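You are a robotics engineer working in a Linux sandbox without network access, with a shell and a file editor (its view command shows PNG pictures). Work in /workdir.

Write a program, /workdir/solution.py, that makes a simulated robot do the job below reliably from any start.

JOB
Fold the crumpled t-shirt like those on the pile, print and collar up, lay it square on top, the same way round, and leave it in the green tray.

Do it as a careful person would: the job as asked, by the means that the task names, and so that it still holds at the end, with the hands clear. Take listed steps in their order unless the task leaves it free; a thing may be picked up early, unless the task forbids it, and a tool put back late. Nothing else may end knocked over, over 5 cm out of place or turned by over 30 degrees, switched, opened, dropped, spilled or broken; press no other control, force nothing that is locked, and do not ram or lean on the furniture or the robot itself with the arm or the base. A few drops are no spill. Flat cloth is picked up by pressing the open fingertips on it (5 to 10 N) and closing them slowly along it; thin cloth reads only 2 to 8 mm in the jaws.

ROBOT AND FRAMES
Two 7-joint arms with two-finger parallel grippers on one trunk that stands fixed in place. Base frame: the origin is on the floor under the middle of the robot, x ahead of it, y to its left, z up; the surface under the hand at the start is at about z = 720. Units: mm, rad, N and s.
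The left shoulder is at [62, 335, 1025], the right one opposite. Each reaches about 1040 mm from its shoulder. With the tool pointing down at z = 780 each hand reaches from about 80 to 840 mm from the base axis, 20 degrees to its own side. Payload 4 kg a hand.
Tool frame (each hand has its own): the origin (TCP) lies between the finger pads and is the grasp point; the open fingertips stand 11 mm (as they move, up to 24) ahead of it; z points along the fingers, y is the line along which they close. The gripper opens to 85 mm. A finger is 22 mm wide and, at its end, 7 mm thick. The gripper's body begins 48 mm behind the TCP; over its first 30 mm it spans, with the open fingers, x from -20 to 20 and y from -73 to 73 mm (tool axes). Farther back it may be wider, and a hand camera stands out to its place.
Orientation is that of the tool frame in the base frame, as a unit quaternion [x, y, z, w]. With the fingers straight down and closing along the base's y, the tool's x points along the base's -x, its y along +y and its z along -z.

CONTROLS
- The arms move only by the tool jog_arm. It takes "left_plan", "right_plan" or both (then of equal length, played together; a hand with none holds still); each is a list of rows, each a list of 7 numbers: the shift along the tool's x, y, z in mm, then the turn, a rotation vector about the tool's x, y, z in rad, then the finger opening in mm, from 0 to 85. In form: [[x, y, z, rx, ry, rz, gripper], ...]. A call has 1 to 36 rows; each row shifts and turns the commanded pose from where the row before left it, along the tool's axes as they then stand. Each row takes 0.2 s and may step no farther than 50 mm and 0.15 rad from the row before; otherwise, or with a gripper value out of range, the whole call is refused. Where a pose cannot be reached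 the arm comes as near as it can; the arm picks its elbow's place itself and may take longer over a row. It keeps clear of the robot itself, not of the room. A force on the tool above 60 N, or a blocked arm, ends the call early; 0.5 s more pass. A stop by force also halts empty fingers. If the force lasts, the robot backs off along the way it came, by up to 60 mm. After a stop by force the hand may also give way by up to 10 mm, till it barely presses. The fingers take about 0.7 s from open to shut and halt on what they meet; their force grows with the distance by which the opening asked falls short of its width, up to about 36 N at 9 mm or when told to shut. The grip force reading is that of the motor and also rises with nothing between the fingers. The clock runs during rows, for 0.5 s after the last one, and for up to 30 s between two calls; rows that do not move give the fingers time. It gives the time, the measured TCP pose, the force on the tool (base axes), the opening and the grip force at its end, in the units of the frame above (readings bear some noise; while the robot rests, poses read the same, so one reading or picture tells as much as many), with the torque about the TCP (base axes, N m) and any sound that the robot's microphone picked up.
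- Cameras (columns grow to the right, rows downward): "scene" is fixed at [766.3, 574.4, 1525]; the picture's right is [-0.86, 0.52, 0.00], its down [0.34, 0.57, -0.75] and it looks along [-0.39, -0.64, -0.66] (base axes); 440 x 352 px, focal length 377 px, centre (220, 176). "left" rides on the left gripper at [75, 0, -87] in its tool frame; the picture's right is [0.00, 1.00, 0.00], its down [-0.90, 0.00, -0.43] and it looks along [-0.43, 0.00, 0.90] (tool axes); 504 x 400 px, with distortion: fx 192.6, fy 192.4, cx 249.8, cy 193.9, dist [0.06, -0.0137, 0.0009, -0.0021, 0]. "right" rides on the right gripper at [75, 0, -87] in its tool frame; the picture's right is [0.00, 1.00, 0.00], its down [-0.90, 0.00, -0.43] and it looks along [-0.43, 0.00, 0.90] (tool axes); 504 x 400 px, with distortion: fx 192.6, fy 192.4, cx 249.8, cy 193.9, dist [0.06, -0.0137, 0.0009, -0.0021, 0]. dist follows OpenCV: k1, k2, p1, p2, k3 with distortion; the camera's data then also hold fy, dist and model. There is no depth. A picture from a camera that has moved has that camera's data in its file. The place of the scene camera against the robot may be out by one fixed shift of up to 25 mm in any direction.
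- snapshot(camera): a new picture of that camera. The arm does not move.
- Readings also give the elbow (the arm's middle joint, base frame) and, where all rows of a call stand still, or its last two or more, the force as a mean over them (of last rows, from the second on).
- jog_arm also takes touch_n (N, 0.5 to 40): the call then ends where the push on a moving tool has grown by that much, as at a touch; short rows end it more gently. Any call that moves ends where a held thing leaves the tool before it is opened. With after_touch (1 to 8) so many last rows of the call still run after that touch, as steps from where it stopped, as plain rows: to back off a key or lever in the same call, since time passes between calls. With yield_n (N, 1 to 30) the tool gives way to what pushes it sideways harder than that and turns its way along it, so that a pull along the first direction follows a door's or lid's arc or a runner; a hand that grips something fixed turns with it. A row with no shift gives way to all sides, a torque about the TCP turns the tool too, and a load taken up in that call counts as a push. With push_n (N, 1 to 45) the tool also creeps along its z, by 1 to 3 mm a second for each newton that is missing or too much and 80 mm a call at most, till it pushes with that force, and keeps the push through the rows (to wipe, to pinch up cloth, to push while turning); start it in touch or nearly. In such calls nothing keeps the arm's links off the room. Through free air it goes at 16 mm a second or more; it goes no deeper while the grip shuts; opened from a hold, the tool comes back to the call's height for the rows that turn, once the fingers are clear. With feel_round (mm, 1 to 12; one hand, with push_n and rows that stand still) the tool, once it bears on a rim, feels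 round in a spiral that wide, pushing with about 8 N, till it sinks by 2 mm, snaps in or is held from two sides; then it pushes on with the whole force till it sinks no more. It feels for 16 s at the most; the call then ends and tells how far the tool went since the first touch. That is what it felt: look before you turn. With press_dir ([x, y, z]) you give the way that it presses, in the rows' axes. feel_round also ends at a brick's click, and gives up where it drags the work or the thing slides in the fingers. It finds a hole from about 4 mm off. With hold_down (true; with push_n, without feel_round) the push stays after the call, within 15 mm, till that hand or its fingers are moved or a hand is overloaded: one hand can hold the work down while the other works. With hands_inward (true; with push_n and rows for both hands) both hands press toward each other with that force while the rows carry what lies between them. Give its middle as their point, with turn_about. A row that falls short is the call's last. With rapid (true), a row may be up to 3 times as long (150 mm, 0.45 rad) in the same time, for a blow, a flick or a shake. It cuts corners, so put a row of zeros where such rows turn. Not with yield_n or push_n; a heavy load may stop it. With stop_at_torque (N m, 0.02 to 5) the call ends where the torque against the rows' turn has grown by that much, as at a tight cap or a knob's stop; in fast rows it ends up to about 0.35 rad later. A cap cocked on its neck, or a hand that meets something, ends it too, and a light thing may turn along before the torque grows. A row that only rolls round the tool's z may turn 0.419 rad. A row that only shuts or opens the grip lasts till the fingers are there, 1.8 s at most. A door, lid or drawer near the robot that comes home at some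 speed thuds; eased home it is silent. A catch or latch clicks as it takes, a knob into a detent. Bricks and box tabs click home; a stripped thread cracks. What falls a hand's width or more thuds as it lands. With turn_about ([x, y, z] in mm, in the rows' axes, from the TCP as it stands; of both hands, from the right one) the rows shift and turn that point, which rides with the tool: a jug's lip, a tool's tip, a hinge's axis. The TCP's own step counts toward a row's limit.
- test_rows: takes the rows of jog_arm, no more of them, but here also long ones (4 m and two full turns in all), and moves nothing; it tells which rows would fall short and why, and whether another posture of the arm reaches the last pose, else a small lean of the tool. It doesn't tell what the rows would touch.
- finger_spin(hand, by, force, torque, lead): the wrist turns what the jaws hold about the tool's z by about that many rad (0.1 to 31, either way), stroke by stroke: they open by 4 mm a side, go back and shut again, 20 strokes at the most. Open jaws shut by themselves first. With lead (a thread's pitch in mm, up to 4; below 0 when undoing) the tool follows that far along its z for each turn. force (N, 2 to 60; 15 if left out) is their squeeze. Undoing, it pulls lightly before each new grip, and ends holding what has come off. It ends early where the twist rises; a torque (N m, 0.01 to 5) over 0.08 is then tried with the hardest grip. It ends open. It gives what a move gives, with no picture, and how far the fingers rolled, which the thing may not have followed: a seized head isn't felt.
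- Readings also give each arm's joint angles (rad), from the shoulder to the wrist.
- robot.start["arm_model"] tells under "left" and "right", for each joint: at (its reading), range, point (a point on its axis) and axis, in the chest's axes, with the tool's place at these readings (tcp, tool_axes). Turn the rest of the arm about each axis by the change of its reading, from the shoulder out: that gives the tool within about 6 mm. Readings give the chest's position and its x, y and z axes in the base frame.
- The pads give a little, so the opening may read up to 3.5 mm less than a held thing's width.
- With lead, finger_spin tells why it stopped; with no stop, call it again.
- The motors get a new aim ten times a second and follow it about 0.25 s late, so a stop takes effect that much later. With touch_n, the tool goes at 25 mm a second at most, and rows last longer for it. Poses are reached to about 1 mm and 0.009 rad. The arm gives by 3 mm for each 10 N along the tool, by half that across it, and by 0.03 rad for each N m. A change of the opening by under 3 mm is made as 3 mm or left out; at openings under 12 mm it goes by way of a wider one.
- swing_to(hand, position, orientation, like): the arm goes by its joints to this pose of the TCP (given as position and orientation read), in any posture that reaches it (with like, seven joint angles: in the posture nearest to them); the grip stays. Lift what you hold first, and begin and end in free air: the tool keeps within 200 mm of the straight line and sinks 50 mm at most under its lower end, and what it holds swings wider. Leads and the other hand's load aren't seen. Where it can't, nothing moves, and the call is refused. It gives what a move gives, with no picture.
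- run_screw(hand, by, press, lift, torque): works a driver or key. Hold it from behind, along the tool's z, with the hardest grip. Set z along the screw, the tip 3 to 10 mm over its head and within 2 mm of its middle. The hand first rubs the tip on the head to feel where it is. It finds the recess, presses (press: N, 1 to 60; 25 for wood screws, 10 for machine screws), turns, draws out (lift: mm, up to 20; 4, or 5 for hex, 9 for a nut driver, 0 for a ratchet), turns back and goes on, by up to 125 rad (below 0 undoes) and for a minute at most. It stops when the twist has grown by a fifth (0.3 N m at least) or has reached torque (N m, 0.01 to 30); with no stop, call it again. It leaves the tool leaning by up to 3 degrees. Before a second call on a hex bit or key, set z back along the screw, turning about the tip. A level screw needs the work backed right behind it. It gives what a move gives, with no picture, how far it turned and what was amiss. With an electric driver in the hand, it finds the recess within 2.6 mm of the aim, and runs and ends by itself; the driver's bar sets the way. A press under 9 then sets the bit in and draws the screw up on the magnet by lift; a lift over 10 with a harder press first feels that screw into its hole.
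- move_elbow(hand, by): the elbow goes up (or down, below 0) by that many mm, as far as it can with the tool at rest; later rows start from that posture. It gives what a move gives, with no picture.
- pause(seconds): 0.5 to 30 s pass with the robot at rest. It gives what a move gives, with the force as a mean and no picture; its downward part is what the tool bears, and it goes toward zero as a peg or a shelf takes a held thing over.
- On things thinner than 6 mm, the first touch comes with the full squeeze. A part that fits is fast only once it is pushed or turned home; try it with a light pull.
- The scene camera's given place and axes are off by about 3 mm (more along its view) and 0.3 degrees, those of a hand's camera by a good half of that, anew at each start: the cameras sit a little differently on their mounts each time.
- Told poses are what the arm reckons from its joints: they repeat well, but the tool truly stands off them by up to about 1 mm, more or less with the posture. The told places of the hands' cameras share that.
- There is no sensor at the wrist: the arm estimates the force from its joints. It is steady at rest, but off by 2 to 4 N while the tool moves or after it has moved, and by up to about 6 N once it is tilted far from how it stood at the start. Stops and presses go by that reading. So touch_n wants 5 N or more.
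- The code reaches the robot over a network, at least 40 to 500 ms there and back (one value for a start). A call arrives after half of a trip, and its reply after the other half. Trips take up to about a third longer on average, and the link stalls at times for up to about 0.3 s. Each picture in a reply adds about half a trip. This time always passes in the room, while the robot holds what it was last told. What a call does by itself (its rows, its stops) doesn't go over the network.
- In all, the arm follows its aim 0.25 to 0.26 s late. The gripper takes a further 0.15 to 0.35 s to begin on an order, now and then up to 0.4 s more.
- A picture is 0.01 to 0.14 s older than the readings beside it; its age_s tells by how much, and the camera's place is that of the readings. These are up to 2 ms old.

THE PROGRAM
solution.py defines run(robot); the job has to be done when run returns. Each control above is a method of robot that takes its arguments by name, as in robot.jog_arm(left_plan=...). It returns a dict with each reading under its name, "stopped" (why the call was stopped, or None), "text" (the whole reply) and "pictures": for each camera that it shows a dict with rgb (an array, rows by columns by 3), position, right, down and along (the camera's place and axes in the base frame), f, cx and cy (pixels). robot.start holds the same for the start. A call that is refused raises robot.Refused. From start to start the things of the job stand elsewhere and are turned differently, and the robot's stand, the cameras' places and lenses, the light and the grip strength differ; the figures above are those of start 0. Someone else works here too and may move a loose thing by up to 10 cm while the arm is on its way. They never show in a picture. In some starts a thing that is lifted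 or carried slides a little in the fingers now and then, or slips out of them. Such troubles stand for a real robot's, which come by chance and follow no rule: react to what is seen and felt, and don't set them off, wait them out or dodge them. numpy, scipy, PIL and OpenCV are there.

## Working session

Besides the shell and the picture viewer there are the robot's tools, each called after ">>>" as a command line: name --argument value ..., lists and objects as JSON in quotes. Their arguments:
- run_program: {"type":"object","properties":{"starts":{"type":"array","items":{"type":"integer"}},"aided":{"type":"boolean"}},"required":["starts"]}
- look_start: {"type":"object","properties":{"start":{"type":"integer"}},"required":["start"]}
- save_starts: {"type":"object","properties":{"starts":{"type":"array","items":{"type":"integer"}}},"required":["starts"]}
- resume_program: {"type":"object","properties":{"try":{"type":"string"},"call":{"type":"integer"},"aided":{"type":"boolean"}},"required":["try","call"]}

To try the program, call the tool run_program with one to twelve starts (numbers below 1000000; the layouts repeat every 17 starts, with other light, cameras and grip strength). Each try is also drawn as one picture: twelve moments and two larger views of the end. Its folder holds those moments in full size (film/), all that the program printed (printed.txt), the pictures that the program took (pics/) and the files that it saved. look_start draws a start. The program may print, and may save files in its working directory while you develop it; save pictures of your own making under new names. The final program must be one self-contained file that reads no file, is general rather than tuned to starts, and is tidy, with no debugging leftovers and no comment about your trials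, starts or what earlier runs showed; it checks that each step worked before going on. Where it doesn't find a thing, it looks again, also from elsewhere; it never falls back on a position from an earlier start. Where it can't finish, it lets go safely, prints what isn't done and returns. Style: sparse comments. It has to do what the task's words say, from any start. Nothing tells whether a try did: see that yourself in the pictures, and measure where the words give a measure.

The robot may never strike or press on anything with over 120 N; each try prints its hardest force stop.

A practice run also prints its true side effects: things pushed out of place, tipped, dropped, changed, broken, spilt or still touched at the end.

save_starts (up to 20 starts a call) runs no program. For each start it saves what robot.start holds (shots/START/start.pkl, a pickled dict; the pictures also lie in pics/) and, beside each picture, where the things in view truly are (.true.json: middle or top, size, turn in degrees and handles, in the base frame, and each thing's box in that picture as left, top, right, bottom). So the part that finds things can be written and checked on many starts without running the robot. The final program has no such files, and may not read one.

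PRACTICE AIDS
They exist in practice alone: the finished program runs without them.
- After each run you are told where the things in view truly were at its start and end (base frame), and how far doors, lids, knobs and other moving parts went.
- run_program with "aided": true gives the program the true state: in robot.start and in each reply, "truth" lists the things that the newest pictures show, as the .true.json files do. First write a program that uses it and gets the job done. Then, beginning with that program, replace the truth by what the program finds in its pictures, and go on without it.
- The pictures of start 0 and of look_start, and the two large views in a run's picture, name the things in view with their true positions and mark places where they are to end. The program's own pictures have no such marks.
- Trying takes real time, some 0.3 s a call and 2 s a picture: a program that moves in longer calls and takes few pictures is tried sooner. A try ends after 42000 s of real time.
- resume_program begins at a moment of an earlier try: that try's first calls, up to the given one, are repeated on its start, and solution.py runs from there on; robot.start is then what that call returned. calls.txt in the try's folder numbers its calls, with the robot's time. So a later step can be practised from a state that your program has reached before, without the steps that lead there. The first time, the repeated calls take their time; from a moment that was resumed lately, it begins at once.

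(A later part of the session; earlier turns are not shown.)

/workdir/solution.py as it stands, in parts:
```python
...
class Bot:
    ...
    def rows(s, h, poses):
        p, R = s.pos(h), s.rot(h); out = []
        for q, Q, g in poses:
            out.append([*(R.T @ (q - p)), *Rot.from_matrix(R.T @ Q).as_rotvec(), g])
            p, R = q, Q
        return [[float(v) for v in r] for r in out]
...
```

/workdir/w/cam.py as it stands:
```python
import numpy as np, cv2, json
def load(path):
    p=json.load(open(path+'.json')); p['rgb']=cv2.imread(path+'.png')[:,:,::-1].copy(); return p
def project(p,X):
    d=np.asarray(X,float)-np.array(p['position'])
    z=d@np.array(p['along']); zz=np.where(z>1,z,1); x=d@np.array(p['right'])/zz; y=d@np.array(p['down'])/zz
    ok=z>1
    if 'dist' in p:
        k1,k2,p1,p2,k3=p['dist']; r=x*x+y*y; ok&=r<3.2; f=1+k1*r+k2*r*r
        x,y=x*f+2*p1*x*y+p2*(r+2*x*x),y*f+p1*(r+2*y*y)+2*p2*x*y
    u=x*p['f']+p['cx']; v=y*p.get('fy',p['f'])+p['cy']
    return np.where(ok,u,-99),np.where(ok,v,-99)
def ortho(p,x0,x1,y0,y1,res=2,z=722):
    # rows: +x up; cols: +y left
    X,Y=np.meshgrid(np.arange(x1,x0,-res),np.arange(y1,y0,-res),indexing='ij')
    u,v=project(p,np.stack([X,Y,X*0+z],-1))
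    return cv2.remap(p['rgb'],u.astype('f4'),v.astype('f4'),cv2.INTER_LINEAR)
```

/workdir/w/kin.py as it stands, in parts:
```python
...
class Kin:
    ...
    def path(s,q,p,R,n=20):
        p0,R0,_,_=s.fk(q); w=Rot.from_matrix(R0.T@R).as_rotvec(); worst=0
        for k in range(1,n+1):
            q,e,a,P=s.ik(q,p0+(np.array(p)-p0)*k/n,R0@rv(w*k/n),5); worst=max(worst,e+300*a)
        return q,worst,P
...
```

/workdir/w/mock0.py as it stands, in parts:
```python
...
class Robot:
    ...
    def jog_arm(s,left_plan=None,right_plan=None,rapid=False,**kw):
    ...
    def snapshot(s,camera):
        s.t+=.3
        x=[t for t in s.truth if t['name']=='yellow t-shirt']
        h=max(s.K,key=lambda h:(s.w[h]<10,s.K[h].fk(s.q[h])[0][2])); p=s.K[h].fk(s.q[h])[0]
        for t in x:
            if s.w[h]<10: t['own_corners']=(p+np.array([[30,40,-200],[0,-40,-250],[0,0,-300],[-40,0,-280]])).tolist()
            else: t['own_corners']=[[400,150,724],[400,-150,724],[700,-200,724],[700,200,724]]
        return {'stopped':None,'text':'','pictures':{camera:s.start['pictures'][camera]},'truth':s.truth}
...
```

View /workdir/w/a.png

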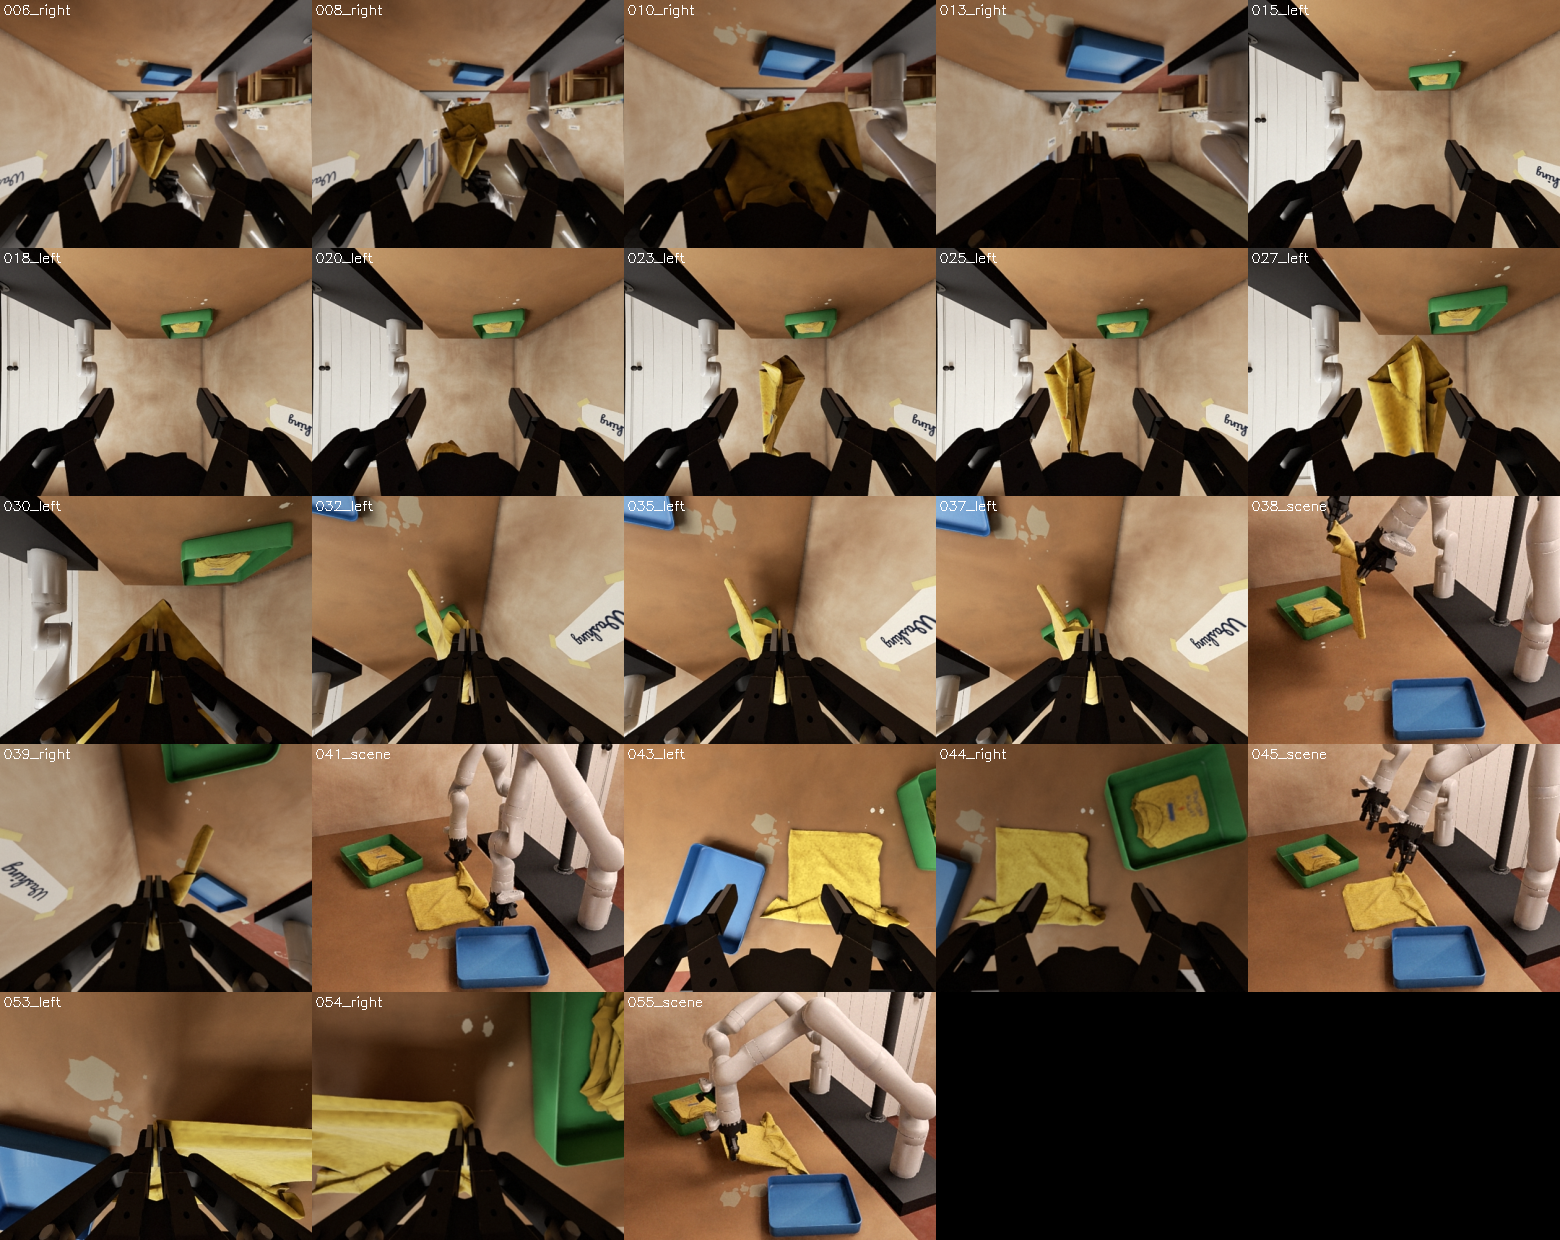

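```bash
cd /workdir; cat > w/o.py <<'E'
import sys; sys.path.insert(0,'w')
from cam import *
# o.py out cols x0 x1 y0 y1 res files(no ext)
a=sys.argv; cols=int(a[2]); x0,x1,y0,y1,res=map(float,a[3:8]); T=[]
for f in a[8:]:
    f=f.replace('.png',''); z=724
    if '@' in f: f,z=f.split('@'); z=float(z)
    o=ortho(load(f),x0,x1,y0,y1,res,z)
    for x in range(int(np.ceil(x0/100))*100,int(x1),100): o[int((x1-x)/res)-1,::6]=255; cv2.putText(o,str(x),(0,int((x1-x)/res)-3),0,.35,(255,255,255))
    for y in range(int(np.ceil(y0/100+.01))*100,int(y1),100): o[::6,int((y1-y)/res)]=255; cv2.putText(o,str(y),(int((y1-y)/res),o.shape[0]-3),0,.35,(255,255,255))
    cv2.putText(o,f.split('/')[1][4:]+' '+f.split('/')[-1],(25,14),0,.45,(255,255,255)); T.append(o)
while len(T)%cols: T.append(T[0]*0)
cv2.imwrite(a[1],np.vstack([np.hstack(T[i:i+cols]) for i in range(0,len(T),cols)])[:,:,::-1])
E
python3 w/o.py w/a.png 2 300 720 -270 290 0.75 runs/004_start4/pics/{043_left,044_right}; for s in 5 10 6 8 14 0 16 1; do echo == $s; grep -v '>' runs/004_start$s/log.txt | sed 's/[][(),'"'"']//g' | awk '/^snap/{print "   ",$5,$6,$7,"|",$8,$9,$10,"|",$11,$12,$13,"|",$14,$15,$16;next}{ $1="";print}' | cut -c1-150 | sed -n 3,13p; done
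```

```text
== 5
 jog 20 t 11.2 dt 4.7 real 62 left 500.0 0.2 1200.5 err 1 1.7 1.5 0.2 0.0
    456 116 729 | 485 205 726 | 533 273 730 | 353 199 725
    456 116 729 | 485 205 726 | 533 273 730 | 353 199 725
 jog 11 t 16.0 dt 3.6 real 11 right 354.5 98.1 790.6 err 3 1.1 0.6 -1.9 85.2
    456 116 729 | 485 205 726 | 533 273 730 | 353 199 725
 jog 9 t 19.1 dt 3.1 real 60 right 357.1 211.6 764.9 err 24 4.3 -4.8 36.1 81.2
    452 171 729 | 502 251 725 | 566 307 730 | 372 279 725
 jog 20 t 21.1 dt 2.0 real 30 stopped in row 7 right hand: the held thing left the tool; the commanded pose is now the measured one left 500.8 112.6 1
    443 167 729 | 498 244 725 | 564 296 730 | 369 278 725
 jog 10 t 23.7 dt 2.6 real 28 right 353.9 207.7 793.2 err 1 1.3 1.9 -0.4 0.0
    443 167 729 | 498 244 725 | 564 296 730 | 369 278 725
== 10
 jog 23 t 12.5 dt 6.0 real 163 left 499.0 0.8 1200.0 err 1 0.5 -0.4 -0.5 6.6
    559 -51 1028 | 511 -32 1102 | 512 50 968 | 531 -83 977
    559 -54 1028 | 510 -33 1102 | 513 47 968 | 529 -98 979
 jog 6 t 16.9 dt 2.9 real 82 right 514.1 -53.5 1035.3 err 1 -0.2 -2.9 0.5 85.0
    560 -30 1028 | 511 -33 1102 | 509 48 968 | 549 -62 979
 jog 9 t 19.8 dt 2.9 real 107 right 508.7 55.5 984.0 err 1 -2.0 -1.0 1.1 49.9
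    548 24 1030 | 505 -2 1105 | 512 113 994 | 524 32 977
 jog 15 t 25.6 dt 5.8 real 270 left 479.7 298.4 1048.8 err 2 3.3 -0.8 0.3 85.0 right 448.3 1.8 1369.7 err 2 -1.9 -0.8 0.7 14.0
    421 -51 1177 | 487 59 1026 | 422 -16 1288 | 443 -20 1380
 jog 7 t 28.2 dt 2.6 real 95 right 448.2 2.2 1369.8 err 0 -1.1 -0.1 -0.4 13.3
    444 -10 1162 | 477 73 1008 | 393 -44 1012 | 449 -14 1391
== 6
 jog 23 t 13.2 dt 6.0 real 155 left 500.1 0.8 1200.2 err 1 0.1 -0.6 -0.9 4.4
    468 -73 1040 | 526 -48 1104 | 523 47 957 | 436 -12 965
    472 -74 1039 | 529 -49 1105 | 524 29 956 | 447 -12 962
 jog 5 t 17.2 dt 2.6 real 71 right 524.0 -70.6 1022.3 err 0 -1.6 -3.5 0.9 85.2
    474 -61 1037 | 529 -48 1104 | 521 36 956 | 445 -11 963
 jog 9 t 20.1 dt 2.9 real 95 right 520.6 42.4 972.6 err 1 -0.6 -2.3 0.5 31.6
    473 -32 1033 | 524 -36 1101 | 513 76 964 | 451 25 965
 jog 15 t 25.2 dt 5.1 real 260 left 479.2 299.0 1050.1 err 1 -0.5 1.7 -0.4 84.8 right 452.2 0.4 1371.2 err 3 0.8 -0.6 -0.1 2.9
    335 -48 1123 | 426 45 1096 | 475 25 1350 | 460 2 1330
 jog 7 t 27.5 dt 2.3 real 92 right 452.0 0.4 1370.2 err 1 1.1 -3.0 -1.0 2.9
    427 -74 1091 | 437 49 1069 | 466 25 1346 | 469 -2 1321
== 8
 jog 22 t 12.1 dt 5.8 real 120 left 499.5 -2.6 1197.6 err 4 -1.0 0.7 -0.3 3.2
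    562 -45 997 | 558 -5 1014 | 478 28 950 | 556 -129 963
    555 -43 996 | 555 -4 1013 | 476 31 951 | 542 -128 960
 jog 5 t 15.9 dt 2.6 real 66 right 476.7 -69.4 1018.7 err 1 1.5 1.2 0.5 85.2
    552 -34 994 | 551 -1 1013 | 473 35 952 | 551 -88 956
 jog 9 t 19.2 dt 3.3 real 96 right 471.8 43.2 968.2 err 2 0.2 0.4 0.2 3.2
    508 50 1003 | 519 56 1025 | 447 94 980 | 481 80 948
 jog 16 t 24.4 dt 5.2 real 170 left 478.2 297.9 1048.7 err 3 -0.6 -1.8 2.3 85.2 right 449.6 2.7 1368.6 err 3 1.3 1.6 -1.1 3.2
    443 19 1124 | 487 -37 1015 | 482 44 1046 | 457 11 1334
 jog 7 t 27.3 dt 2.9 real 107 right 449.0 2.5 1370.4 err 2 1.2 1.6 -0.3 3.2
    421 3 1140 | 493 -17 1026 | 489 52 1043 | 467 6 1337
== 14
 jog 22 t 12.3 dt 5.8 real 143 left 502.0 -0.7 1198.3 err 3 -3.0 -0.2 -3.1 4.4
    527 -108 1034 | 562 -7 1042 | 490 37 956 | 438 -70 971
    525 -108 1033 | 562 -7 1042 | 488 35 955 | 433 -61 971
 jog 5 t 15.3 dt 1.8 real 40 right 488.9 -64.2 1022.3 err 1 1.4 0.4 3.7 85.2
    530 -62 1024 | 566 -6 1044 | 491 37 955 | 438 -44 968
 jog 9 t 17.8 dt 2.5 real 74 right 491.3 44.4 971.1 err 1 0.3 -1.3 3.8 30.4
    541 -70 1018 | 570 3 1042 | 489 58 957 | 482 75 971
 jog 16 t 22.9 dt 5.1 real 250 left 479.1 298.9 1050.2 err 1 -4.0 -1.9 -2.9 85.2 right 451.1 1.0 1369.1 err 2 -0.6 1.4 -1.2 4.0
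    425 -48 1310 | 521 -38 1208 | 462 4 1354 | 462 29 1361
 jog 7 t 25.0 dt 2.1 real 115 right 451.0 0.4 1369.5 err 1 -1.2 0.9 0.8 4.0
    425 -50 1331 | 511 -1 1226 | 466 6 1358 | 450 25 1350
== 0
 jog 20 t 11.7 dt 4.6 real 111 left 501.3 -1.7 1200.1 err 2 -2.1 0.2 -0.3 4.1
    502 -97 1039 | 582 -33 1048 | 508 10 945 | 442 -80 971
    491 -92 1038 | 582 -33 1047 | 492 31 946 | 431 -49 969
 jog 5 t 15.5 dt 2.5 real 95 right 493.4 -69.4 1013.0 err 1 -0.1 0.0 -0.1 85.1
    487 -92 1038 | 578 -33 1046 | 491 33 946 | 428 -52 970
 jog 9 t 18.1 dt 2.6 real 107 right 491.7 40.6 963.3 err 1 0.2 -1.0 0.8 12.6
    465 -4 1047 | 587 -28 1043 | 493 60 948 | 465 45 967
 jog 16 t 22.4 dt 4.3 real 237 left 479.2 300.9 1051.4 err 2 -2.9 -1.2 3.4 85.1 right 449.8 -0.3 1370.1 err 0 -0.7 -1.2 0.1 4.4
    418 -37 1312 | 497 -16 1173 | 464 7 1351 | 426 9 1363
 jog 7 t 24.7 dt 2.3 real 120 right 450.3 -0.2 1370.6 err 1 -1.5 -1.7 0.5 4.4
    448 -44 1329 | 501 -20 1186 | 467 9 1354 | 434 -10 1354
== 16
 jog 20 t 11.3 dt 4.9 real 77 left 499.0 0.9 1200.8 err 2 0.9 1.4 -0.1 0.0
    527 111 730 | 536 204 726 | 569 281 730 | 408 171 725
    527 111 730 | 536 204 726 | 569 281 730 | 408 171 725
 jog 10 t 15.7 dt 3.0 real 8 right 407.7 72.6 792.6 err 1 0.1 2.4 -0.4 85.2
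    527 111 730 | 536 204 726 | 569 281 730 | 408 171 725
 jog 9 t 18.9 dt 3.2 real 61 right 403.7 182.3 762.8 err 22 -4.6 6.2 34.9 48.4
    574 126 729 | 600 218 726 | 646 287 730 | 467 210 725
 jog 20 t 21.4 dt 2.5 real 52 stopped in row 8 right hand: the held thing left the tool; the commanded pose is now the measured one left 500.5 156.2 1
    583 130 729 | 605 222 726 | 648 295 730 | 472 208 725
 jog 10 t 24.4 dt 3.0 real 17 right 410.8 176.7 817.8 err 0 0.3 1.0 0.9 25.2
    583 130 729 | 605 222 726 | 648 295 730 | 472 208 725
== 1
 jog 25 t 12.1 dt 5.7 real 77 left 502.6 0.1 1199.9 err 3 -1.2 1.6 -0.2 0.0
    383 339 729 | 410 428 726 | 458 497 730 | 279 421 725
    383 339 729 | 410 428 726 | 458 497 730 | 279 421 725
 jog 15 t 17.8 dt 4.5 real 13 right 280.3 321.3 794.3 err 3 0.9 0.6 -0.2 85.2
    383 339 729 | 410 428 726 | 458 497 730 | 279 421 725
 jog 9 t 20.7 dt 2.9 real 59 right 273.2 441.2 770.7 err 32 -5.9 3.0 25.8 56.8
    412 374 729 | 460 455 726 | 523 511 730 | 330 479 725
 jog 23 t 27.1 dt 6.4 real 56 left 479.4 300.5 1050.0 err 1 0.3 1.3 0.3 85.2 right 454.8 6.7 1354.3 err 18 0.3 0.6 -3.2 0.0
    422 372 729 | 468 453 726 | 530 510 730 | 338 475 725
 jog 7 t 30.0 dt 2.9 real 7 right 453.7 6.8 1354.9 err 1 -0.6 2.2 -3.3 0.0
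    422 372 729 | 468 453 726 | 530 510 730 | 338 475 725
```

View /workdir/w/a.png

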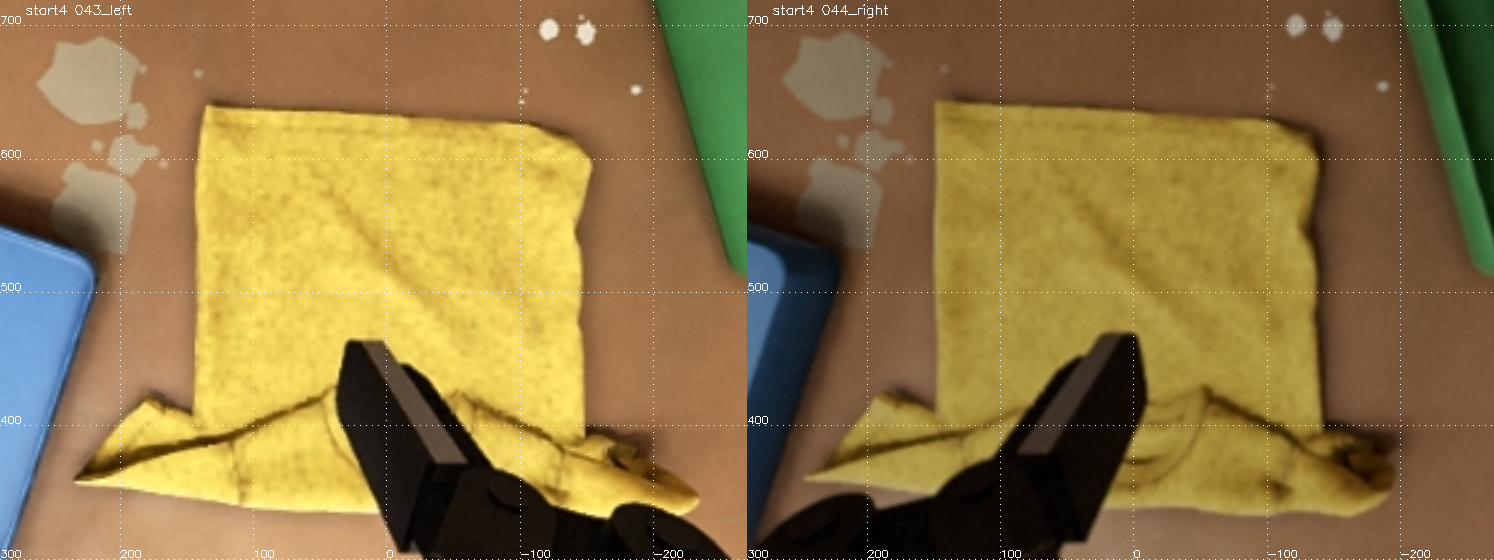

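```bash
cd /workdir
mkdir -p src; cat > src/a_base.py <<'E'
"""Spread a crumpled t-shirt on the table, fold it like those on the pile and lay it on top."""
import cv2
import numpy as np
from scipy.optimize import minimize
from scipy.spatial.transform import Rotation

HANDS = ('left', 'right')
SIDE = {'left': 1, 'right': -1}
SHOULDER = {'left': np.array([62.0, 335, 1025]), 'right': np.array([62.0, -335, 1025])}
UPPER_ARM, FOREARM = 420.6, 314.5
TIP = 24.0          # shut fingertips ahead of the TCP
HAND = 334.0        # shut fingertips ahead of the wrist
TABLE = 720.0


class Trouble(Exception):
    """A step did not work."""


def unit(v):
    v = np.asarray(v, float)
    return v / max(np.linalg.norm(v), 1e-9)


def heading(angle):
    return np.array([np.cos(angle), np.sin(angle)])


def angle_of(v):
    return float(np.arctan2(v[1], v[0]))


def left_of(v):
    return np.array([-v[1], v[0]])


def wrap(angle):
    return (angle + np.pi) % (2 * np.pi) - np.pi


def dist(a, b):
    return float(np.linalg.norm(np.subtract(a, b)))


# ---------------------------------------------------------------- arms
# A pose is [x, y, z of the fingertips, yaw, lean x, lean y, opening]. The yaw is the heading of the
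# camera's side of the hand; the lean is the way the fingers point off the vertical, in rad.

def pose(xy, z, yaw, lean=(0, 0), gap=0):
    return np.array([xy[0], xy[1], z, yaw, lean[0], lean[1], gap], float)


def altered(p, shift=(0, 0), up=0, gap=None):
    q = p + [shift[0], shift[1], up, 0, 0, 0, 0]
    if gap is not None:
        q[6] = gap
    return q


def axes(p):
    c, s = np.cos(p[3]), np.sin(p[3])
    return Rotation.from_rotvec([p[5], -p[4], 0]).as_matrix() @ [[c, s, 0], [s, -c, 0], [0, 0, -1]]


def pointing(p):
    tilt = np.hypot(p[4], p[5])
    return np.append(p[4:6] * np.sinc(tilt / np.pi), -np.cos(tilt))


def skeleton(hand, p):
    """Shoulder, raised elbow, wrist and fingertips."""
    shoulder, wrist = SHOULDER[hand], p[:3] - HAND * pointing(p)
    span = min(dist(wrist, shoulder), UPPER_ARM + FOREARM - 1)
    way = unit(wrist - shoulder)
    along = (UPPER_ARM ** 2 - FOREARM ** 2 + span ** 2) / (2 * span)
    rise = np.sqrt(max(UPPER_ARM ** 2 - along ** 2, 0))
    return np.array([shoulder, shoulder + along * way + rise * unit([0, 0, 1] - way[2] * way), wrist, p[:3]])


def reachable(hand, p):
    shoulder, elbow, wrist, tip = skeleton(hand, p)
    bend = np.arccos(np.clip(unit(wrist - elbow) @ unit(tip - wrist), -1, 1))
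    return 270 < dist(wrist, shoulder) < 708 and bend < 1.92


def outward(hand, xy):
    return unit(np.asarray(xy)[:2] - SHOULDER[hand][:2])


def leaned(hand, xy, z, yaw, gap=0, base=(0, 0)):
    """The pose with the least added lean that the arm reaches."""
    for tilt in np.arange(0, 1.25, 0.04):
        p = pose(xy, z, yaw, np.add(base, tilt * outward(hand, xy)), gap)
        if reachable(hand, p):
            return p
    raise Trouble(f'the {hand} hand does not reach {np.round(xy)} at height {z:.0f}')


def twist(hand, xy, yaw):
    """How far the last joint is from the middle of its range."""
    return abs(yaw - angle_of(outward(hand, xy)))


def arm_gap(left, right):
    """Room between the two arms."""
    t = np.linspace(0, 1, 9)[:, None, None]
    radius = np.stack([np.full(9, 52.0), np.full(9, 48.0), np.interp(t.ravel(), [0, 0.7, 0.8, 1], [62, 62, 45, 15])], 1)
    a, b = ((k[:-1] + t * np.diff(k, axis=0)).reshape(-1, 3) for k in (skeleton('left', left), skeleton('right', right)))
    return float((np.linalg.norm(a[:, None] - b, axis=2) - radius.ravel()[:, None] - radius.ravel()).min())


class Arms:
    def __init__(self, robot):
        self.robot, self.state, self.at = robot, robot.start, {}
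        for hand in HANDS:
            roll = self.state[hand + '_joint angles'][6]
            self.at[hand] = self.measured(hand, -SIDE[hand] * roll, min(85, self.width(hand)))

    def width(self, hand):
        return self.state[hand + '_width']

    def force(self, hand):
        return np.array(self.state[hand + '_contact_force'])

    def measured(self, hand, near_yaw, gap):
        frame = Rotation.from_quat(self.state[hand + '_orientation']).as_matrix()
        z = frame[:, 2]
        lean = unit(z[:2]) * np.arccos(np.clip(-z[2], -1, 1))
        x = Rotation.from_rotvec([-lean[1], lean[0], 0]).apply(frame[:, 0])
        tip = self.state[hand + '_position'] + TIP * z
        return pose(tip, tip[2], near_yaw + wrap(angle_of(x) - near_yaw), lean, gap)

    def move(self, *legs, fast=False, pressing=False, **options):
        """Go through the legs. A leg maps hands to poses; 'rows' sets its least number of rows."""
        hands = [h for h in HANDS if any(h in leg for leg in legs)]
        step, turn = (110, 0.36) if fast else (44, 0.135)
        track = [{h: self.at[h] for h in hands}]
        for leg in legs:
            a = track[-1]
            b = {h: leg.get(h, a[h]) for h in hands}
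            n = leg.get('rows', 1)
            for h in hands:
                swing = dist(a[h][3:6], b[h][3:6])
                n = max(n, int(np.ceil((dist(a[h][:3], b[h][:3]) + TIP * swing) / step)), int(np.ceil(swing / turn)))
            track += [{h: a[h] + (b[h] - a[h]) * k / n for h in hands} for k in range(1, n + 1)]
        if fast:
            options['rapid'] = True
        for first in range(1, len(track), 36):
            self._play(track[first:first + 36], pressing, options)
            if self.state['stopped']:
                break

    def _play(self, track, pressing, options):
        plans = {}
        for hand in track[0]:
            poses = [self.at[hand]] + [row[hand] for row in track]
            frames = [axes(p) for p in poses]
            tcps = [p[:3] - TIP * f[:, 2] for p, f in zip(poses, frames)]
            plans[hand + '_plan'] = [
                [*(frames[i].T @ (tcps[i + 1] - tcps[i])).tolist(),
                 *Rotation.from_matrix(frames[i].T @ frames[i + 1]).as_rotvec().tolist(),
                 float(np.clip(poses[i + 1][6], 0, 85))] for i in range(len(track))]
        try:
            self.state = self.robot.jog_arm(**plans, **options)
        except self.robot.Refused as refusal:
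            raise Trouble(f'a move was refused: {refusal}')
        log_move(self, track, options)  #D
        short = False
        for hand, goal in track[-1].items():
            nearest = min([self.at[hand]] + [row[hand] for row in track],
                          key=lambda p: dist(axes(p), Rotation.from_quat(self.state[hand + '_orientation']).as_matrix()))
            now = self.measured(hand, nearest[3], goal[6])
            miss = dist(now[:3], goal[:3]) + 100 * dist(now[3:6], goal[3:6])
            short |= miss > 25
            self.at[hand] = now if self.state['stopped'] or miss > (25 if pressing else 7) else goal
        if 'touch_n' not in options and (short or self.state['stopped']):
            raise Trouble(f"a move ended early: {self.state['stopped'] or 'out of reach'}")

    def picture(self, camera):
        return self.robot.snapshot(camera=camera)['pictures'][camera]
E
cat > src/debug.py <<'E'


import time as _time
_T = {'real': _time.time(), 't': 0}
def _f(v): return ' '.join(str(int(round(x))) if abs(x) > 9 else '%.2f' % x for x in np.ravel(v))
def log(*a):
    with open('log.txt', 'a') as f: print(*[_f(x) if isinstance(x, (np.ndarray, float, np.floating)) else x for x in a], file=f)
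def log_move(arms, track, options):
    L = arms.state; now = _time.time()
    log(' . t%.1f dt%.1f r%.0f n%d' % (L['t'], L['t'] - _T['t'], now - _T['real'], len(track)), *[
        '%s[%s e%.0f F%s w%.1f]' % (h[0], _f(g[:6]), dist(arms.measured(h, g[3], 0)[:3], g[:3]), ','.join('%.0f' % x for x in arms.force(h)), arms.width(h)) for h, g in track[-1].items()], (L['stopped'] or '')[:90])
    _T.update(real=now, t=L['t'])
    for ln in L['text'].split('\n'):
        if ln and not ln.startswith(('t:', 'left_', 'right_', 'chest', 'left joints', 'right joints', 'stopped')): log('    >', ln[:250])
E
cat > build.py <<'E'
import sys,re,glob
# build.py [final] [extra files]: joins src/[a-z]_*.py into solution.py; '#D' lines and debug.py only in debug builds
final='final' in sys.argv; files=[a for a in sys.argv[1:] if a.endswith('.py')] or sorted(glob.glob('src/[a-z]_*.py'))
s='\n\n'.join(open(f).read() for f in files)
if final: s=''.join(l for l in s.splitlines(True) if not l.rstrip().endswith('#D'))
else: s+=open('src/debug.py').read()
open('solution.py','w').write(s)
E
cat > w/x_survey.py <<'E'
def run(robot):
    a = Arms(robot)
    T = {x['name'] + ('1' if x['name'].startswith('folded') and x['centre'][2] > 745 else ''): x for x in robot.start['truth']}
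    def pic(c):
        L = robot.snapshot(camera=c)
        for x in L['truth']: T[x['name'] + ('1' if x['name'].startswith('folded') and x['centre'][2] > 745 else '')] = x
    a.move({h: leaned(h, (480, 330 * SIDE[h]), 1130, 0, 85, (0.2, 0)) for h in HANDS}, fast=True)
    pic('left'); pic('right')
    b, t = np.array(T['washing basket']['centre'][:2]), np.array(T['green tray']['centre'][:2])
    for d in (-50, 50):
        for h, c, z in (('left', b, 930), ('right', t, 930)):
            o = outward(h, c); yaw = angle_of(o)
            a.move({h: leaned(h, c - 20 * o + d * left_of(o), z, yaw, 85, 0.2 * o)} | ({'left': pose((400, 500), 1000, 0, gap=85)} if h == 'right' else {'right': pose((400, -400), 1000, 0, gap=85)}), fast=True)
            pic(h)
    import pickle; pickle.dump(T, open('T.pkl', 'wb'))
    a.move({h: pose((450, 150 * SIDE[h]), 950, SIDE[h] * pi2, gap=0) for h in HANDS}, fast=True)
    for yaws, lean in (((1, -1), 0), ((-1, 1), 0), ((1, -1), 0.25), ((1, -1), 0.45), ((0, 0), 0), ((0, 0), 0.3)):
        a.move({h: pose((450, 150 * SIDE[h]), 900, y * pi2, (0, -SIDE[h] * lean), gap=40) for h, y in zip(HANDS, yaws)}, fast=True)
        try: a.move({h: altered(a.at[h], (0, -SIDE[h] * 130)) for h in HANDS} | {'rows': 13})
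        except Trouble as e: log('closest', yaws, lean, a.at['left'][1] - a.at['right'][1], arm_gap(a.at['left'], a.at['right']))
        if yaws == (1, -1) and lean == 0: pic('scene')
        a.move({h: pose((450, 150 * SIDE[h]), 900, a.at[h][3], a.at[h][4:6], gap=40) for h in HANDS})
pi2 = np.pi / 2
E
python3 build.py src/a_base.py w/x_survey.py; rm -f /tmp/mock/log.txt; python3 w/mock0.py 0 1 2 3 4 11 13; cut -c1-200 /tmp/mock/log.txt | head -8
```

```text
start 0 mock time 48.7
start 1 mock time 49.3
 . t2.5 dt2.5 r0 n9 l[480 330 1130 0.00 0.20 0.00 e0 F0,0,0 w85.0] r[480 -330 1130 0.00 0.20 0.00 e0 F0,0,0 w85.0] 
 . t4.4 dt1.9 r0 n3 l[391 167 930 -0.34 0.19 -0.07 e0 F0,0,0 w85.0] r[400 -400 1000 0.00 -0.00 0.00 e0 F0,0,0 w85.0] 
 . t6.2 dt1.8 r0 n4 l[400 500 1000 0.00 0.00 0.00 e0 F0,0,0 w85.0] r[616 -489 930 -0.18 0.20 -0.04 e0 F0,0,0 w85.0] 
 . t7.8 dt1.6 r0 n3 l[424 262 930 -0.34 0.19 -0.07 e0 F0,0,0 w85.0] r[400 -400 1000 0.00 -0.00 0.00 e0 F0,0,0 w85.0] 
 . t9.4 dt1.6 r0 n3 l[400 500 1000 0.00 0.00 0.00 e0 F0,0,0 w85.0] r[635 -391 930 -0.18 0.20 -0.04 e0 F0,0,0 w85.0] 
 . t11.4 dt2.0 r0 n5 l[450 150 950 1.57 0.00 0.00 e0 F0,0,0 w4.0] r[450 -150 950 -1.57 0.00 0.00 e0 F0,0,0 w4.0] 
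 . t12.3 dt0.9 r0 n1 l[450 150 900 1.57 0.00 0.00 e0 F0,0,0 w40.0] r[450 -150 900 -1.57 0.00 0.00 e0 F0,0,0 w40.0] 
 . t15.6 dt3.3 r0 n13 l[450 20 900 1.57 0.00 0.00 e0 F0,0,0 w40.0] r[450 -20 900 -1.57 0.00 0.00 e1 F0,0,0 w40.0] 
Traceback (most recent call last):
  File "/workdir/w/mock0.py", line 38, in <module>
    r=Robot(int(n)); runpy.run_path('/workdir/solution.py')['run'](r); print('start',n,'mock time',round(r.t,1))
                     ~~~~~~~~~~~~~~~~~~~~~~~~~~~~~~~~~~~~~~~~~~~~~^^^
  File "/workdir/solution.py", line 191, in run
    b, t = np.array(T['washing basket']['centre'][:2]), np.array(T['green tray']['centre'][:2])
                                                                 ~^^^^^^^^^^^^^^
KeyError: 'green tray'
```

```bash
cd /workdir; ls src w; python3 - <<'E'
s=open('w/x_survey.py').read()
s=s.replace("np.array(T['green tray']['centre'][:2])","np.array(T['green tray']['centre'][:2] if 'green tray' in T else [680, -700])")
i=s.index("    a.move({h: pose((450, 150 * SIDE[h]), 950")
s=s[:i]+'''    if abs(robot.start['left_position'][0] - 517) > 8: return
    a.move({h: pose((450, 190 * SIDE[h]), 950, SIDE[h] * pi2, gap=40) for h in HANDS}, fast=True)
    for yaws, lean in (((1, -1), 0), ((1, -1), 0.25), ((1, -1), 0.45), ((0, 0), 0), ((0, 0), 0.3), ((-1, 1), 0), ((-1, 1), 0.4)):
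        a.move({h: pose((450, 190 * SIDE[h]), 900, y * pi2, (0, -SIDE[h] * lean), gap=40) for h, y in zip(HANDS, yaws)}, fast=True)
        try:
            r = robot.test_rows(**{h + '_plan': [[*(axes(a.at[h]).T @ [0, -SIDE[h] * 10, 0]).tolist(), 0, 0, 0, 40]] * 18 for h in HANDS})
            log('closest', yaws, lean, r['text'][:500].replace('\\n', ' | '))
        except Exception as e: log('test', repr(e))
        if yaws == (1, -1) and lean == 0: pic('scene'); pic('left')
pi2 = np.pi / 2
'''
open('w/x_survey.py','w').write(s)
E
python3 build.py src/a_base.py w/x_survey.py; rm -f /tmp/mock/log.txt; python3 w/mock0.py 0 1 2 3 4 11 13 15
```

```text
src:
a_base.py
debug.py

w:
a.png
cam.py
kin.py
lay.py
lib0.py
m.py
m0.png
m1.png
m2.png
m3.png
mock0.py
mont.py
o.py
x_survey.py
start 0 mock time 9.7
start 1 mock time 20.7
start 2 mock time 11.7
start 3 mock time 11.5
start 4 mock time 19.7
start 11 mock time 9.5
start 13 mock time 20.1
start 15 mock time 10.1
```

>>> run_program --starts '[17,18,19,20,21,22,23,24,25]' --aided true

```text
start 17: the program ran to its end; ended at 12 s after 11 calls; force stops 0; side effects: none; picture: runs/005_start17/film.png
truly, at the start (base frame, mm): shirt tray top [645.0, -444.0, 724.0], turned 38.0 degrees; yellow t-shirt middle [432.0, 206.0, 755.0], its own corners (two of the hem, then the upper outer ends) [[421.0, 106.0, 729.0], [464.0, 188.0, 725.0], [523.0, 247.0, 730.0], [333.0, 205.0, 725.0]], the middle of its top edge [435.0, 305.0, 730.0], 22% lying open; washing basket middle [426.0, 208.0, 742.0], turned -111.0 degrees; folded yellow t-shirt middle [646.0, -452.0, 754.0], turned 39.0 degrees; folded yellow t-shirt middle [654.0, -445.0, 734.0], turned 37.0 degrees; green tray middle [645.0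, -444.0, 750.0], turned 38.0 degrees
truly, at the end (base frame, mm): shirt tray top [645.0, -444.0, 724.0], turned 38.0 degrees; yellow t-shirt middle [432.0, 206.0, 755.0], its own corners (two of the hem, then the upper outer ends) [[421.0, 106.0, 729.0], [464.0, 188.0, 725.0], [523.0, 247.0, 730.0], [333.0, 205.0, 725.0]], the middle of its top edge [435.0, 305.0, 730.0], 22% lying open; folded yellow t-shirt middle [646.0, -452.0, 754.0], turned 39.0 degrees; folded yellow t-shirt middle [654.0, -445.0, 734.0], turned 37.0 degrees; green tray middle [645.0, -444.0, 750.0], turned 38.0 degrees; washing basket middle [426.0, 208.0, 742.0], turned -111.0 degrees

start 18: the program ran to its end; ended at 12 s after 11 calls; force stops 0; side effects: none; picture: runs/005_start18/film.png
truly, at the start (base frame, mm): shirt tray top [728.0, -159.0, 724.0], turned 79.0 degrees; yellow t-shirt middle [376.0, 440.0, 755.0], its own corners (two of the hem, then the upper outer ends) [[383.0, 339.0, 729.0], [411.0, 428.0, 725.0], [458.0, 497.0, 730.0], [279.0, 421.0, 725.0]], the middle of its top edge [361.0, 538.0, 730.0], 23% lying open; folded yellow t-shirt middle [734.0, -165.0, 754.0], turned 80.0 degrees; folded yellow t-shirt middle [731.0, -157.0, 734.0], turned 78.0 degrees; green tray middle [728.0, -159.0, 750.0], turned 79.0 degrees; washing basket middle [370.0, 441.0, 742.0], turned -100.0 degrees
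truly, at the end (base frame, mm): shirt tray top [728.0, -159.0, 724.0], turned 79.0 degrees; yellow t-shirt middle [376.0, 440.0, 755.0], its own corners (two of the hem, then the upper outer ends) [[383.0, 339.0, 729.0], [411.0, 428.0, 725.0], [458.0, 497.0, 730.0], [279.0, 421.0, 725.0]], the middle of its top edge [361.0, 538.0, 730.0], 23% lying open; folded yellow t-shirt middle [734.0, -165.0, 754.0], turned 80.0 degrees; folded yellow t-shirt middle [731.0, -157.0, 734.0], turned 78.0 degrees; green tray middle [728.0, -159.0, 750.0], turned 79.0 degrees; washing basket middle [370.0, 441.0, 742.0], turned -100.0 degrees

start 19: the program ran to its end; ended at 15 s after 11 calls; force stops 0; side effects: none; picture: runs/005_start19/film.png
truly, at the start (base frame, mm): shirt tray top [669.0, -712.0, 724.0], turned 41.0 degrees; yellow t-shirt middle [433.0, -100.0, 755.0], its own corners (two of the hem, then the upper outer ends) [[425.0, -200.0, 729.0], [465.0, -117.0, 725.0], [522.0, -56.0, 730.0], [334.0, -104.0, 725.0]], the middle of its top edge [432.0, -1.0, 730.0], 23% lying open; washing basket middle [427.0, -98.0, 742.0], turned -109.0 degrees; folded yellow t-shirt middle [671.0, -720.0, 754.0], turned 42.0 degrees; folded yellow t-shirt middle [680.0, -714.0, 734.0], turned 40.0 degrees; green tray middle [669.0, -712.0, 750.0], turned 41.0 degrees
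truly, at the end (base frame, mm): shirt tray top [669.0, -712.0, 724.0], turned 41.0 degrees; yellow t-shirt middle [433.0, -100.0, 755.0], its own corners (two of the hem, then the upper outer ends) [[425.0, -200.0, 729.0], [465.0, -117.0, 725.0], [522.0, -56.0, 730.0], [334.0, -104.0, 725.0]], the middle of its top edge [432.0, -1.0, 730.0], 23% lying open; folded yellow t-shirt middle [671.0, -720.0, 754.0], turned 42.0 degrees; folded yellow t-shirt middle [680.0, -714.0, 734.0], turned 40.0 degrees; green tray middle [669.0, -712.0, 750.0], turned 41.0 degrees

start 20: the program ran to its end; ended at 15 s after 11 calls; force stops 0; side effects: none; picture: runs/005_start20/film.png
truly, at the start (base frame, mm): shirt tray top [613.0, 201.0, 724.0], turned 155.0 degrees; yellow t-shirt middle [404.0, 549.0, 755.0], its own corners (two of the hem, then the upper outer ends) [[431.0, 452.0, 729.0], [440.0, 544.0, 725.0], [473.0, 621.0, 730.0], [312.0, 512.0, 725.0]], the middle of its top edge [369.0, 642.0, 730.0], 22% lying open; washing basket middle [397.0, 549.0, 742.0], turned -89.0 degrees; folded yellow t-shirt middle [620.0, 205.0, 754.0], turned 156.0 degrees; folded yellow t-shirt middle [611.0, 207.0, 734.0], turned 154.0 degrees; green tray middle [613.0, 201.0, 750.0], turned 155.0 degrees
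truly, at the end (base frame, mm): shirt tray top [613.0, 201.0, 724.0], turned 155.0 degrees; yellow t-shirt middle [404.0, 549.0, 755.0], its own corners (two of the hem, then the upper outer ends) [[431.0, 452.0, 729.0], [440.0, 544.0, 725.0], [473.0, 621.0, 730.0], [312.0, 512.0, 725.0]], the middle of its top edge [369.0, 642.0, 730.0], 22% lying open; folded yellow t-shirt middle [620.0, 205.0, 754.0], turned 156.0 degrees; folded yellow t-shirt middle [611.0, 207.0, 734.0], turned 154.0 degrees; green tray middle [613.0, 201.0, 750.0], turned 155.0 degrees; washing basket middle [397.0, 549.0, 742.0], turned -89.0 degrees

start 21: the program ran to its end; ended at 29 s after 28 calls; force stops 0; side effects: none; picture: runs/005_start21/film.png
truly, at the start (base frame, mm): shirt tray top [681.0, -376.0, 724.0], turned 16.0 degrees; yellow t-shirt middle [440.0, 353.0, 755.0], its own corners (two of the hem, then the upper outer ends) [[433.0, 253.0, 729.0], [473.0, 337.0, 725.0], [529.0, 398.0, 730.0], [341.0, 349.0, 725.0]], the middle of its top edge [439.0, 453.0, 730.0], 22% lying open; folded yellow t-shirt middle [679.0, -384.0, 754.0], turned 17.0 degrees; folded yellow t-shirt middle [680.0, -377.0, 734.0], turned 14.0 degrees; green tray middle [681.0, -376.0, 750.0], turned 16.0 degrees; washing basket middle [434.0, 355.0, 742.0], turned -108.0 degrees
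truly, at the end (base frame, mm): shirt tray top [681.0, -376.0, 724.0], turned 16.0 degrees; yellow t-shirt middle [440.0, 353.0, 755.0], its own corners (two of the hem, then the upper outer ends) [[433.0, 253.0, 729.0], [473.0, 337.0, 725.0], [529.0, 398.0, 730.0], [341.0, 349.0, 725.0]], the middle of its top edge [439.0, 453.0, 730.0], 22% lying open; washing basket middle [434.0, 355.0, 742.0], turned -108.0 degrees; folded yellow t-shirt middle [679.0, -384.0, 754.0], turned 17.0 degrees; green tray middle [681.0, -376.0, 750.0], turned 16.0 degrees; folded yellow t-shirt middle [680.0, -377.0, 734.0], turned 14.0 degrees

start 22: the program ran to its end; ended at 15 s after 11 calls; force stops 0; side effects: none; picture: runs/005_start22/film.png
truly, at the start (base frame, mm): shirt tray top [706.0, -485.0, 724.0], turned -71.0 degrees; yellow t-shirt middle [451.0, 217.0, 755.0], its own corners (two of the hem, then the upper outer ends) [[457.0, 116.0, 729.0], [485.0, 205.0, 725.0], [533.0, 273.0, 730.0], [353.0, 199.0, 725.0]], the middle of its top edge [436.0, 315.0, 730.0], 23% lying open; washing basket middle [444.0, 218.0, 742.0], turned -101.0 degrees; folded yellow t-shirt middle [699.0, -484.0, 754.0], turned -69.0 degrees; folded yellow t-shirt middle [706.0, -484.0, 734.0], turned -72.0 degrees; green tray middle [706.0, -485.0, 750.0], turned -71.0 degrees
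truly, at the end (base frame, mm): shirt tray top [706.0, -485.0, 724.0], turned -71.0 degrees; yellow t-shirt middle [451.0, 217.0, 755.0], its own corners (two of the hem, then the upper outer ends) [[457.0, 116.0, 729.0], [485.0, 205.0, 725.0], [533.0, 273.0, 730.0], [353.0, 199.0, 725.0]], the middle of its top edge [436.0, 315.0, 730.0], 23% lying open; folded yellow t-shirt middle [699.0, -484.0, 754.0], turned -69.0 degrees; folded yellow t-shirt middle [706.0, -484.0, 734.0], turned -72.0 degrees; green tray middle [706.0, -485.0, 750.0], turned -71.0 degrees; washing basket middle [444.0, 218.0, 742.0], turned -101.0 degrees

start 23: the program ran to its end; ended at 14 s after 11 calls; force stops 0; side effects: none; picture: runs/005_start23/film.png
truly, at the start (base frame, mm): shirt tray top [703.0, -355.0, 724.0], turned -67.0 degrees; yellow t-shirt middle [520.0, 386.0, 755.0], its own corners (two of the hem, then the upper outer ends) [[504.0, 287.0, 729.0], [551.0, 366.0, 725.0], [613.0, 422.0, 730.0], [421.0, 390.0, 725.0]], the middle of its top edge [528.0, 485.0, 730.0], 23% lying open; folded yellow t-shirt middle [695.0, -354.0, 754.0], turned -66.0 degrees; washing basket middle [514.0, 388.0, 742.0], turned -114.0 degrees; folded yellow t-shirt middle [702.0, -354.0, 734.0], turned -68.0 degrees; green tray middle [703.0, -355.0, 750.0], turned -67.0 degrees
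truly, at the end (base frame, mm): shirt tray top [703.0, -355.0, 724.0], turned -67.0 degrees; yellow t-shirt middle [520.0, 386.0, 755.0], its own corners (two of the hem, then the upper outer ends) [[504.0, 287.0, 729.0], [551.0, 366.0, 725.0], [613.0, 422.0, 730.0], [421.0, 390.0, 725.0]], the middle of its top edge [528.0, 485.0, 730.0], 23% lying open; folded yellow t-shirt middle [695.0, -354.0, 754.0], turned -66.0 degrees; folded yellow t-shirt middle [702.0, -354.0, 734.0], turned -68.0 degrees; green tray middle [703.0, -355.0, 750.0], turned -67.0 degrees; washing basket middle [514.0, 388.0, 742.0], turned -114.0 degrees

start 24: the program ran to its end; ended at 11 s after 11 calls; force stops 0; side effects: none; picture: runs/005_start24/film.png
truly, at the start (base frame, mm): shirt tray top [750.0, -343.0, 724.0], turned 56.0 degrees; yellow t-shirt middle [562.0, 127.0, 755.0], its own corners (two of the hem, then the upper outer ends) [[594.0, 31.0, 729.0], [598.0, 124.0, 725.0], [627.0, 202.0, 730.0], [473.0, 85.0, 725.0]], the middle of its top edge [523.0, 218.0, 730.0], 23% lying open; washing basket middle [556.0, 126.0, 742.0], turned -86.0 degrees; folded yellow t-shirt middle [753.0, -350.0, 754.0], turned 57.0 degrees; folded yellow t-shirt middle [757.0, -345.0, 734.0], turned 55.0 degrees; green tray middle [750.0, -343.0, 750.0], turned 56.0 degrees
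truly, at the end (base frame, mm): shirt tray top [750.0, -343.0, 724.0], turned 56.0 degrees; yellow t-shirt middle [562.0, 127.0, 755.0], its own corners (two of the hem, then the upper outer ends) [[594.0, 31.0, 729.0], [598.0, 124.0, 725.0], [627.0, 202.0, 730.0], [473.0, 85.0, 725.0]], the middle of its top edge [523.0, 218.0, 730.0], 23% lying open; folded yellow t-shirt middle [753.0, -350.0, 754.0], turned 57.0 degrees; folded yellow t-shirt middle [757.0, -345.0, 734.0], turned 55.0 degrees; green tray middle [750.0, -343.0, 750.0], turned 56.0 degrees

start 25: the program ran to its end; ended at 12 s after 11 calls; force stops 0; side effects: none; picture: runs/005_start25/film.png
truly, at the start (base frame, mm): shirt tray top [553.0, -288.0, 724.0], turned -66.0 degrees; yellow t-shirt middle [440.0, 339.0, 755.0], its own corners (two of the hem, then the upper outer ends) [[472.0, 244.0, 729.0], [476.0, 336.0, 725.0], [504.0, 415.0, 730.0], [350.0, 297.0, 725.0]], the middle of its top edge [400.0, 430.0, 730.0], 23% lying open; folded yellow t-shirt middle [545.0, -287.0, 754.0], turned -64.0 degrees; folded yellow t-shirt middle [552.0, -288.0, 734.0], turned -67.0 degrees; green tray middle [553.0, -288.0, 750.0], turned -66.0 degrees; washing basket middle [433.0, 338.0, 742.0], turned -86.0 degrees
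truly, at the end (base frame, mm): shirt tray top [553.0, -288.0, 724.0], turned -66.0 degrees; yellow t-shirt middle [440.0, 339.0, 755.0], its own corners (two of the hem, then the upper outer ends) [[472.0, 244.0, 729.0], [476.0, 336.0, 725.0], [504.0, 415.0, 730.0], [350.0, 297.0, 725.0]], the middle of its top edge [400.0, 430.0, 730.0], 23% lying open; folded yellow t-shirt middle [545.0, -287.0, 754.0], turned -64.0 degrees; folded yellow t-shirt middle [552.0, -288.0, 734.0], turned -67.0 degrees; green tray middle [553.0, -288.0, 750.0], turned -66.0 degrees; washing basket middle [433.0, 338.0, 742.0], turned -86.0 degrees
```

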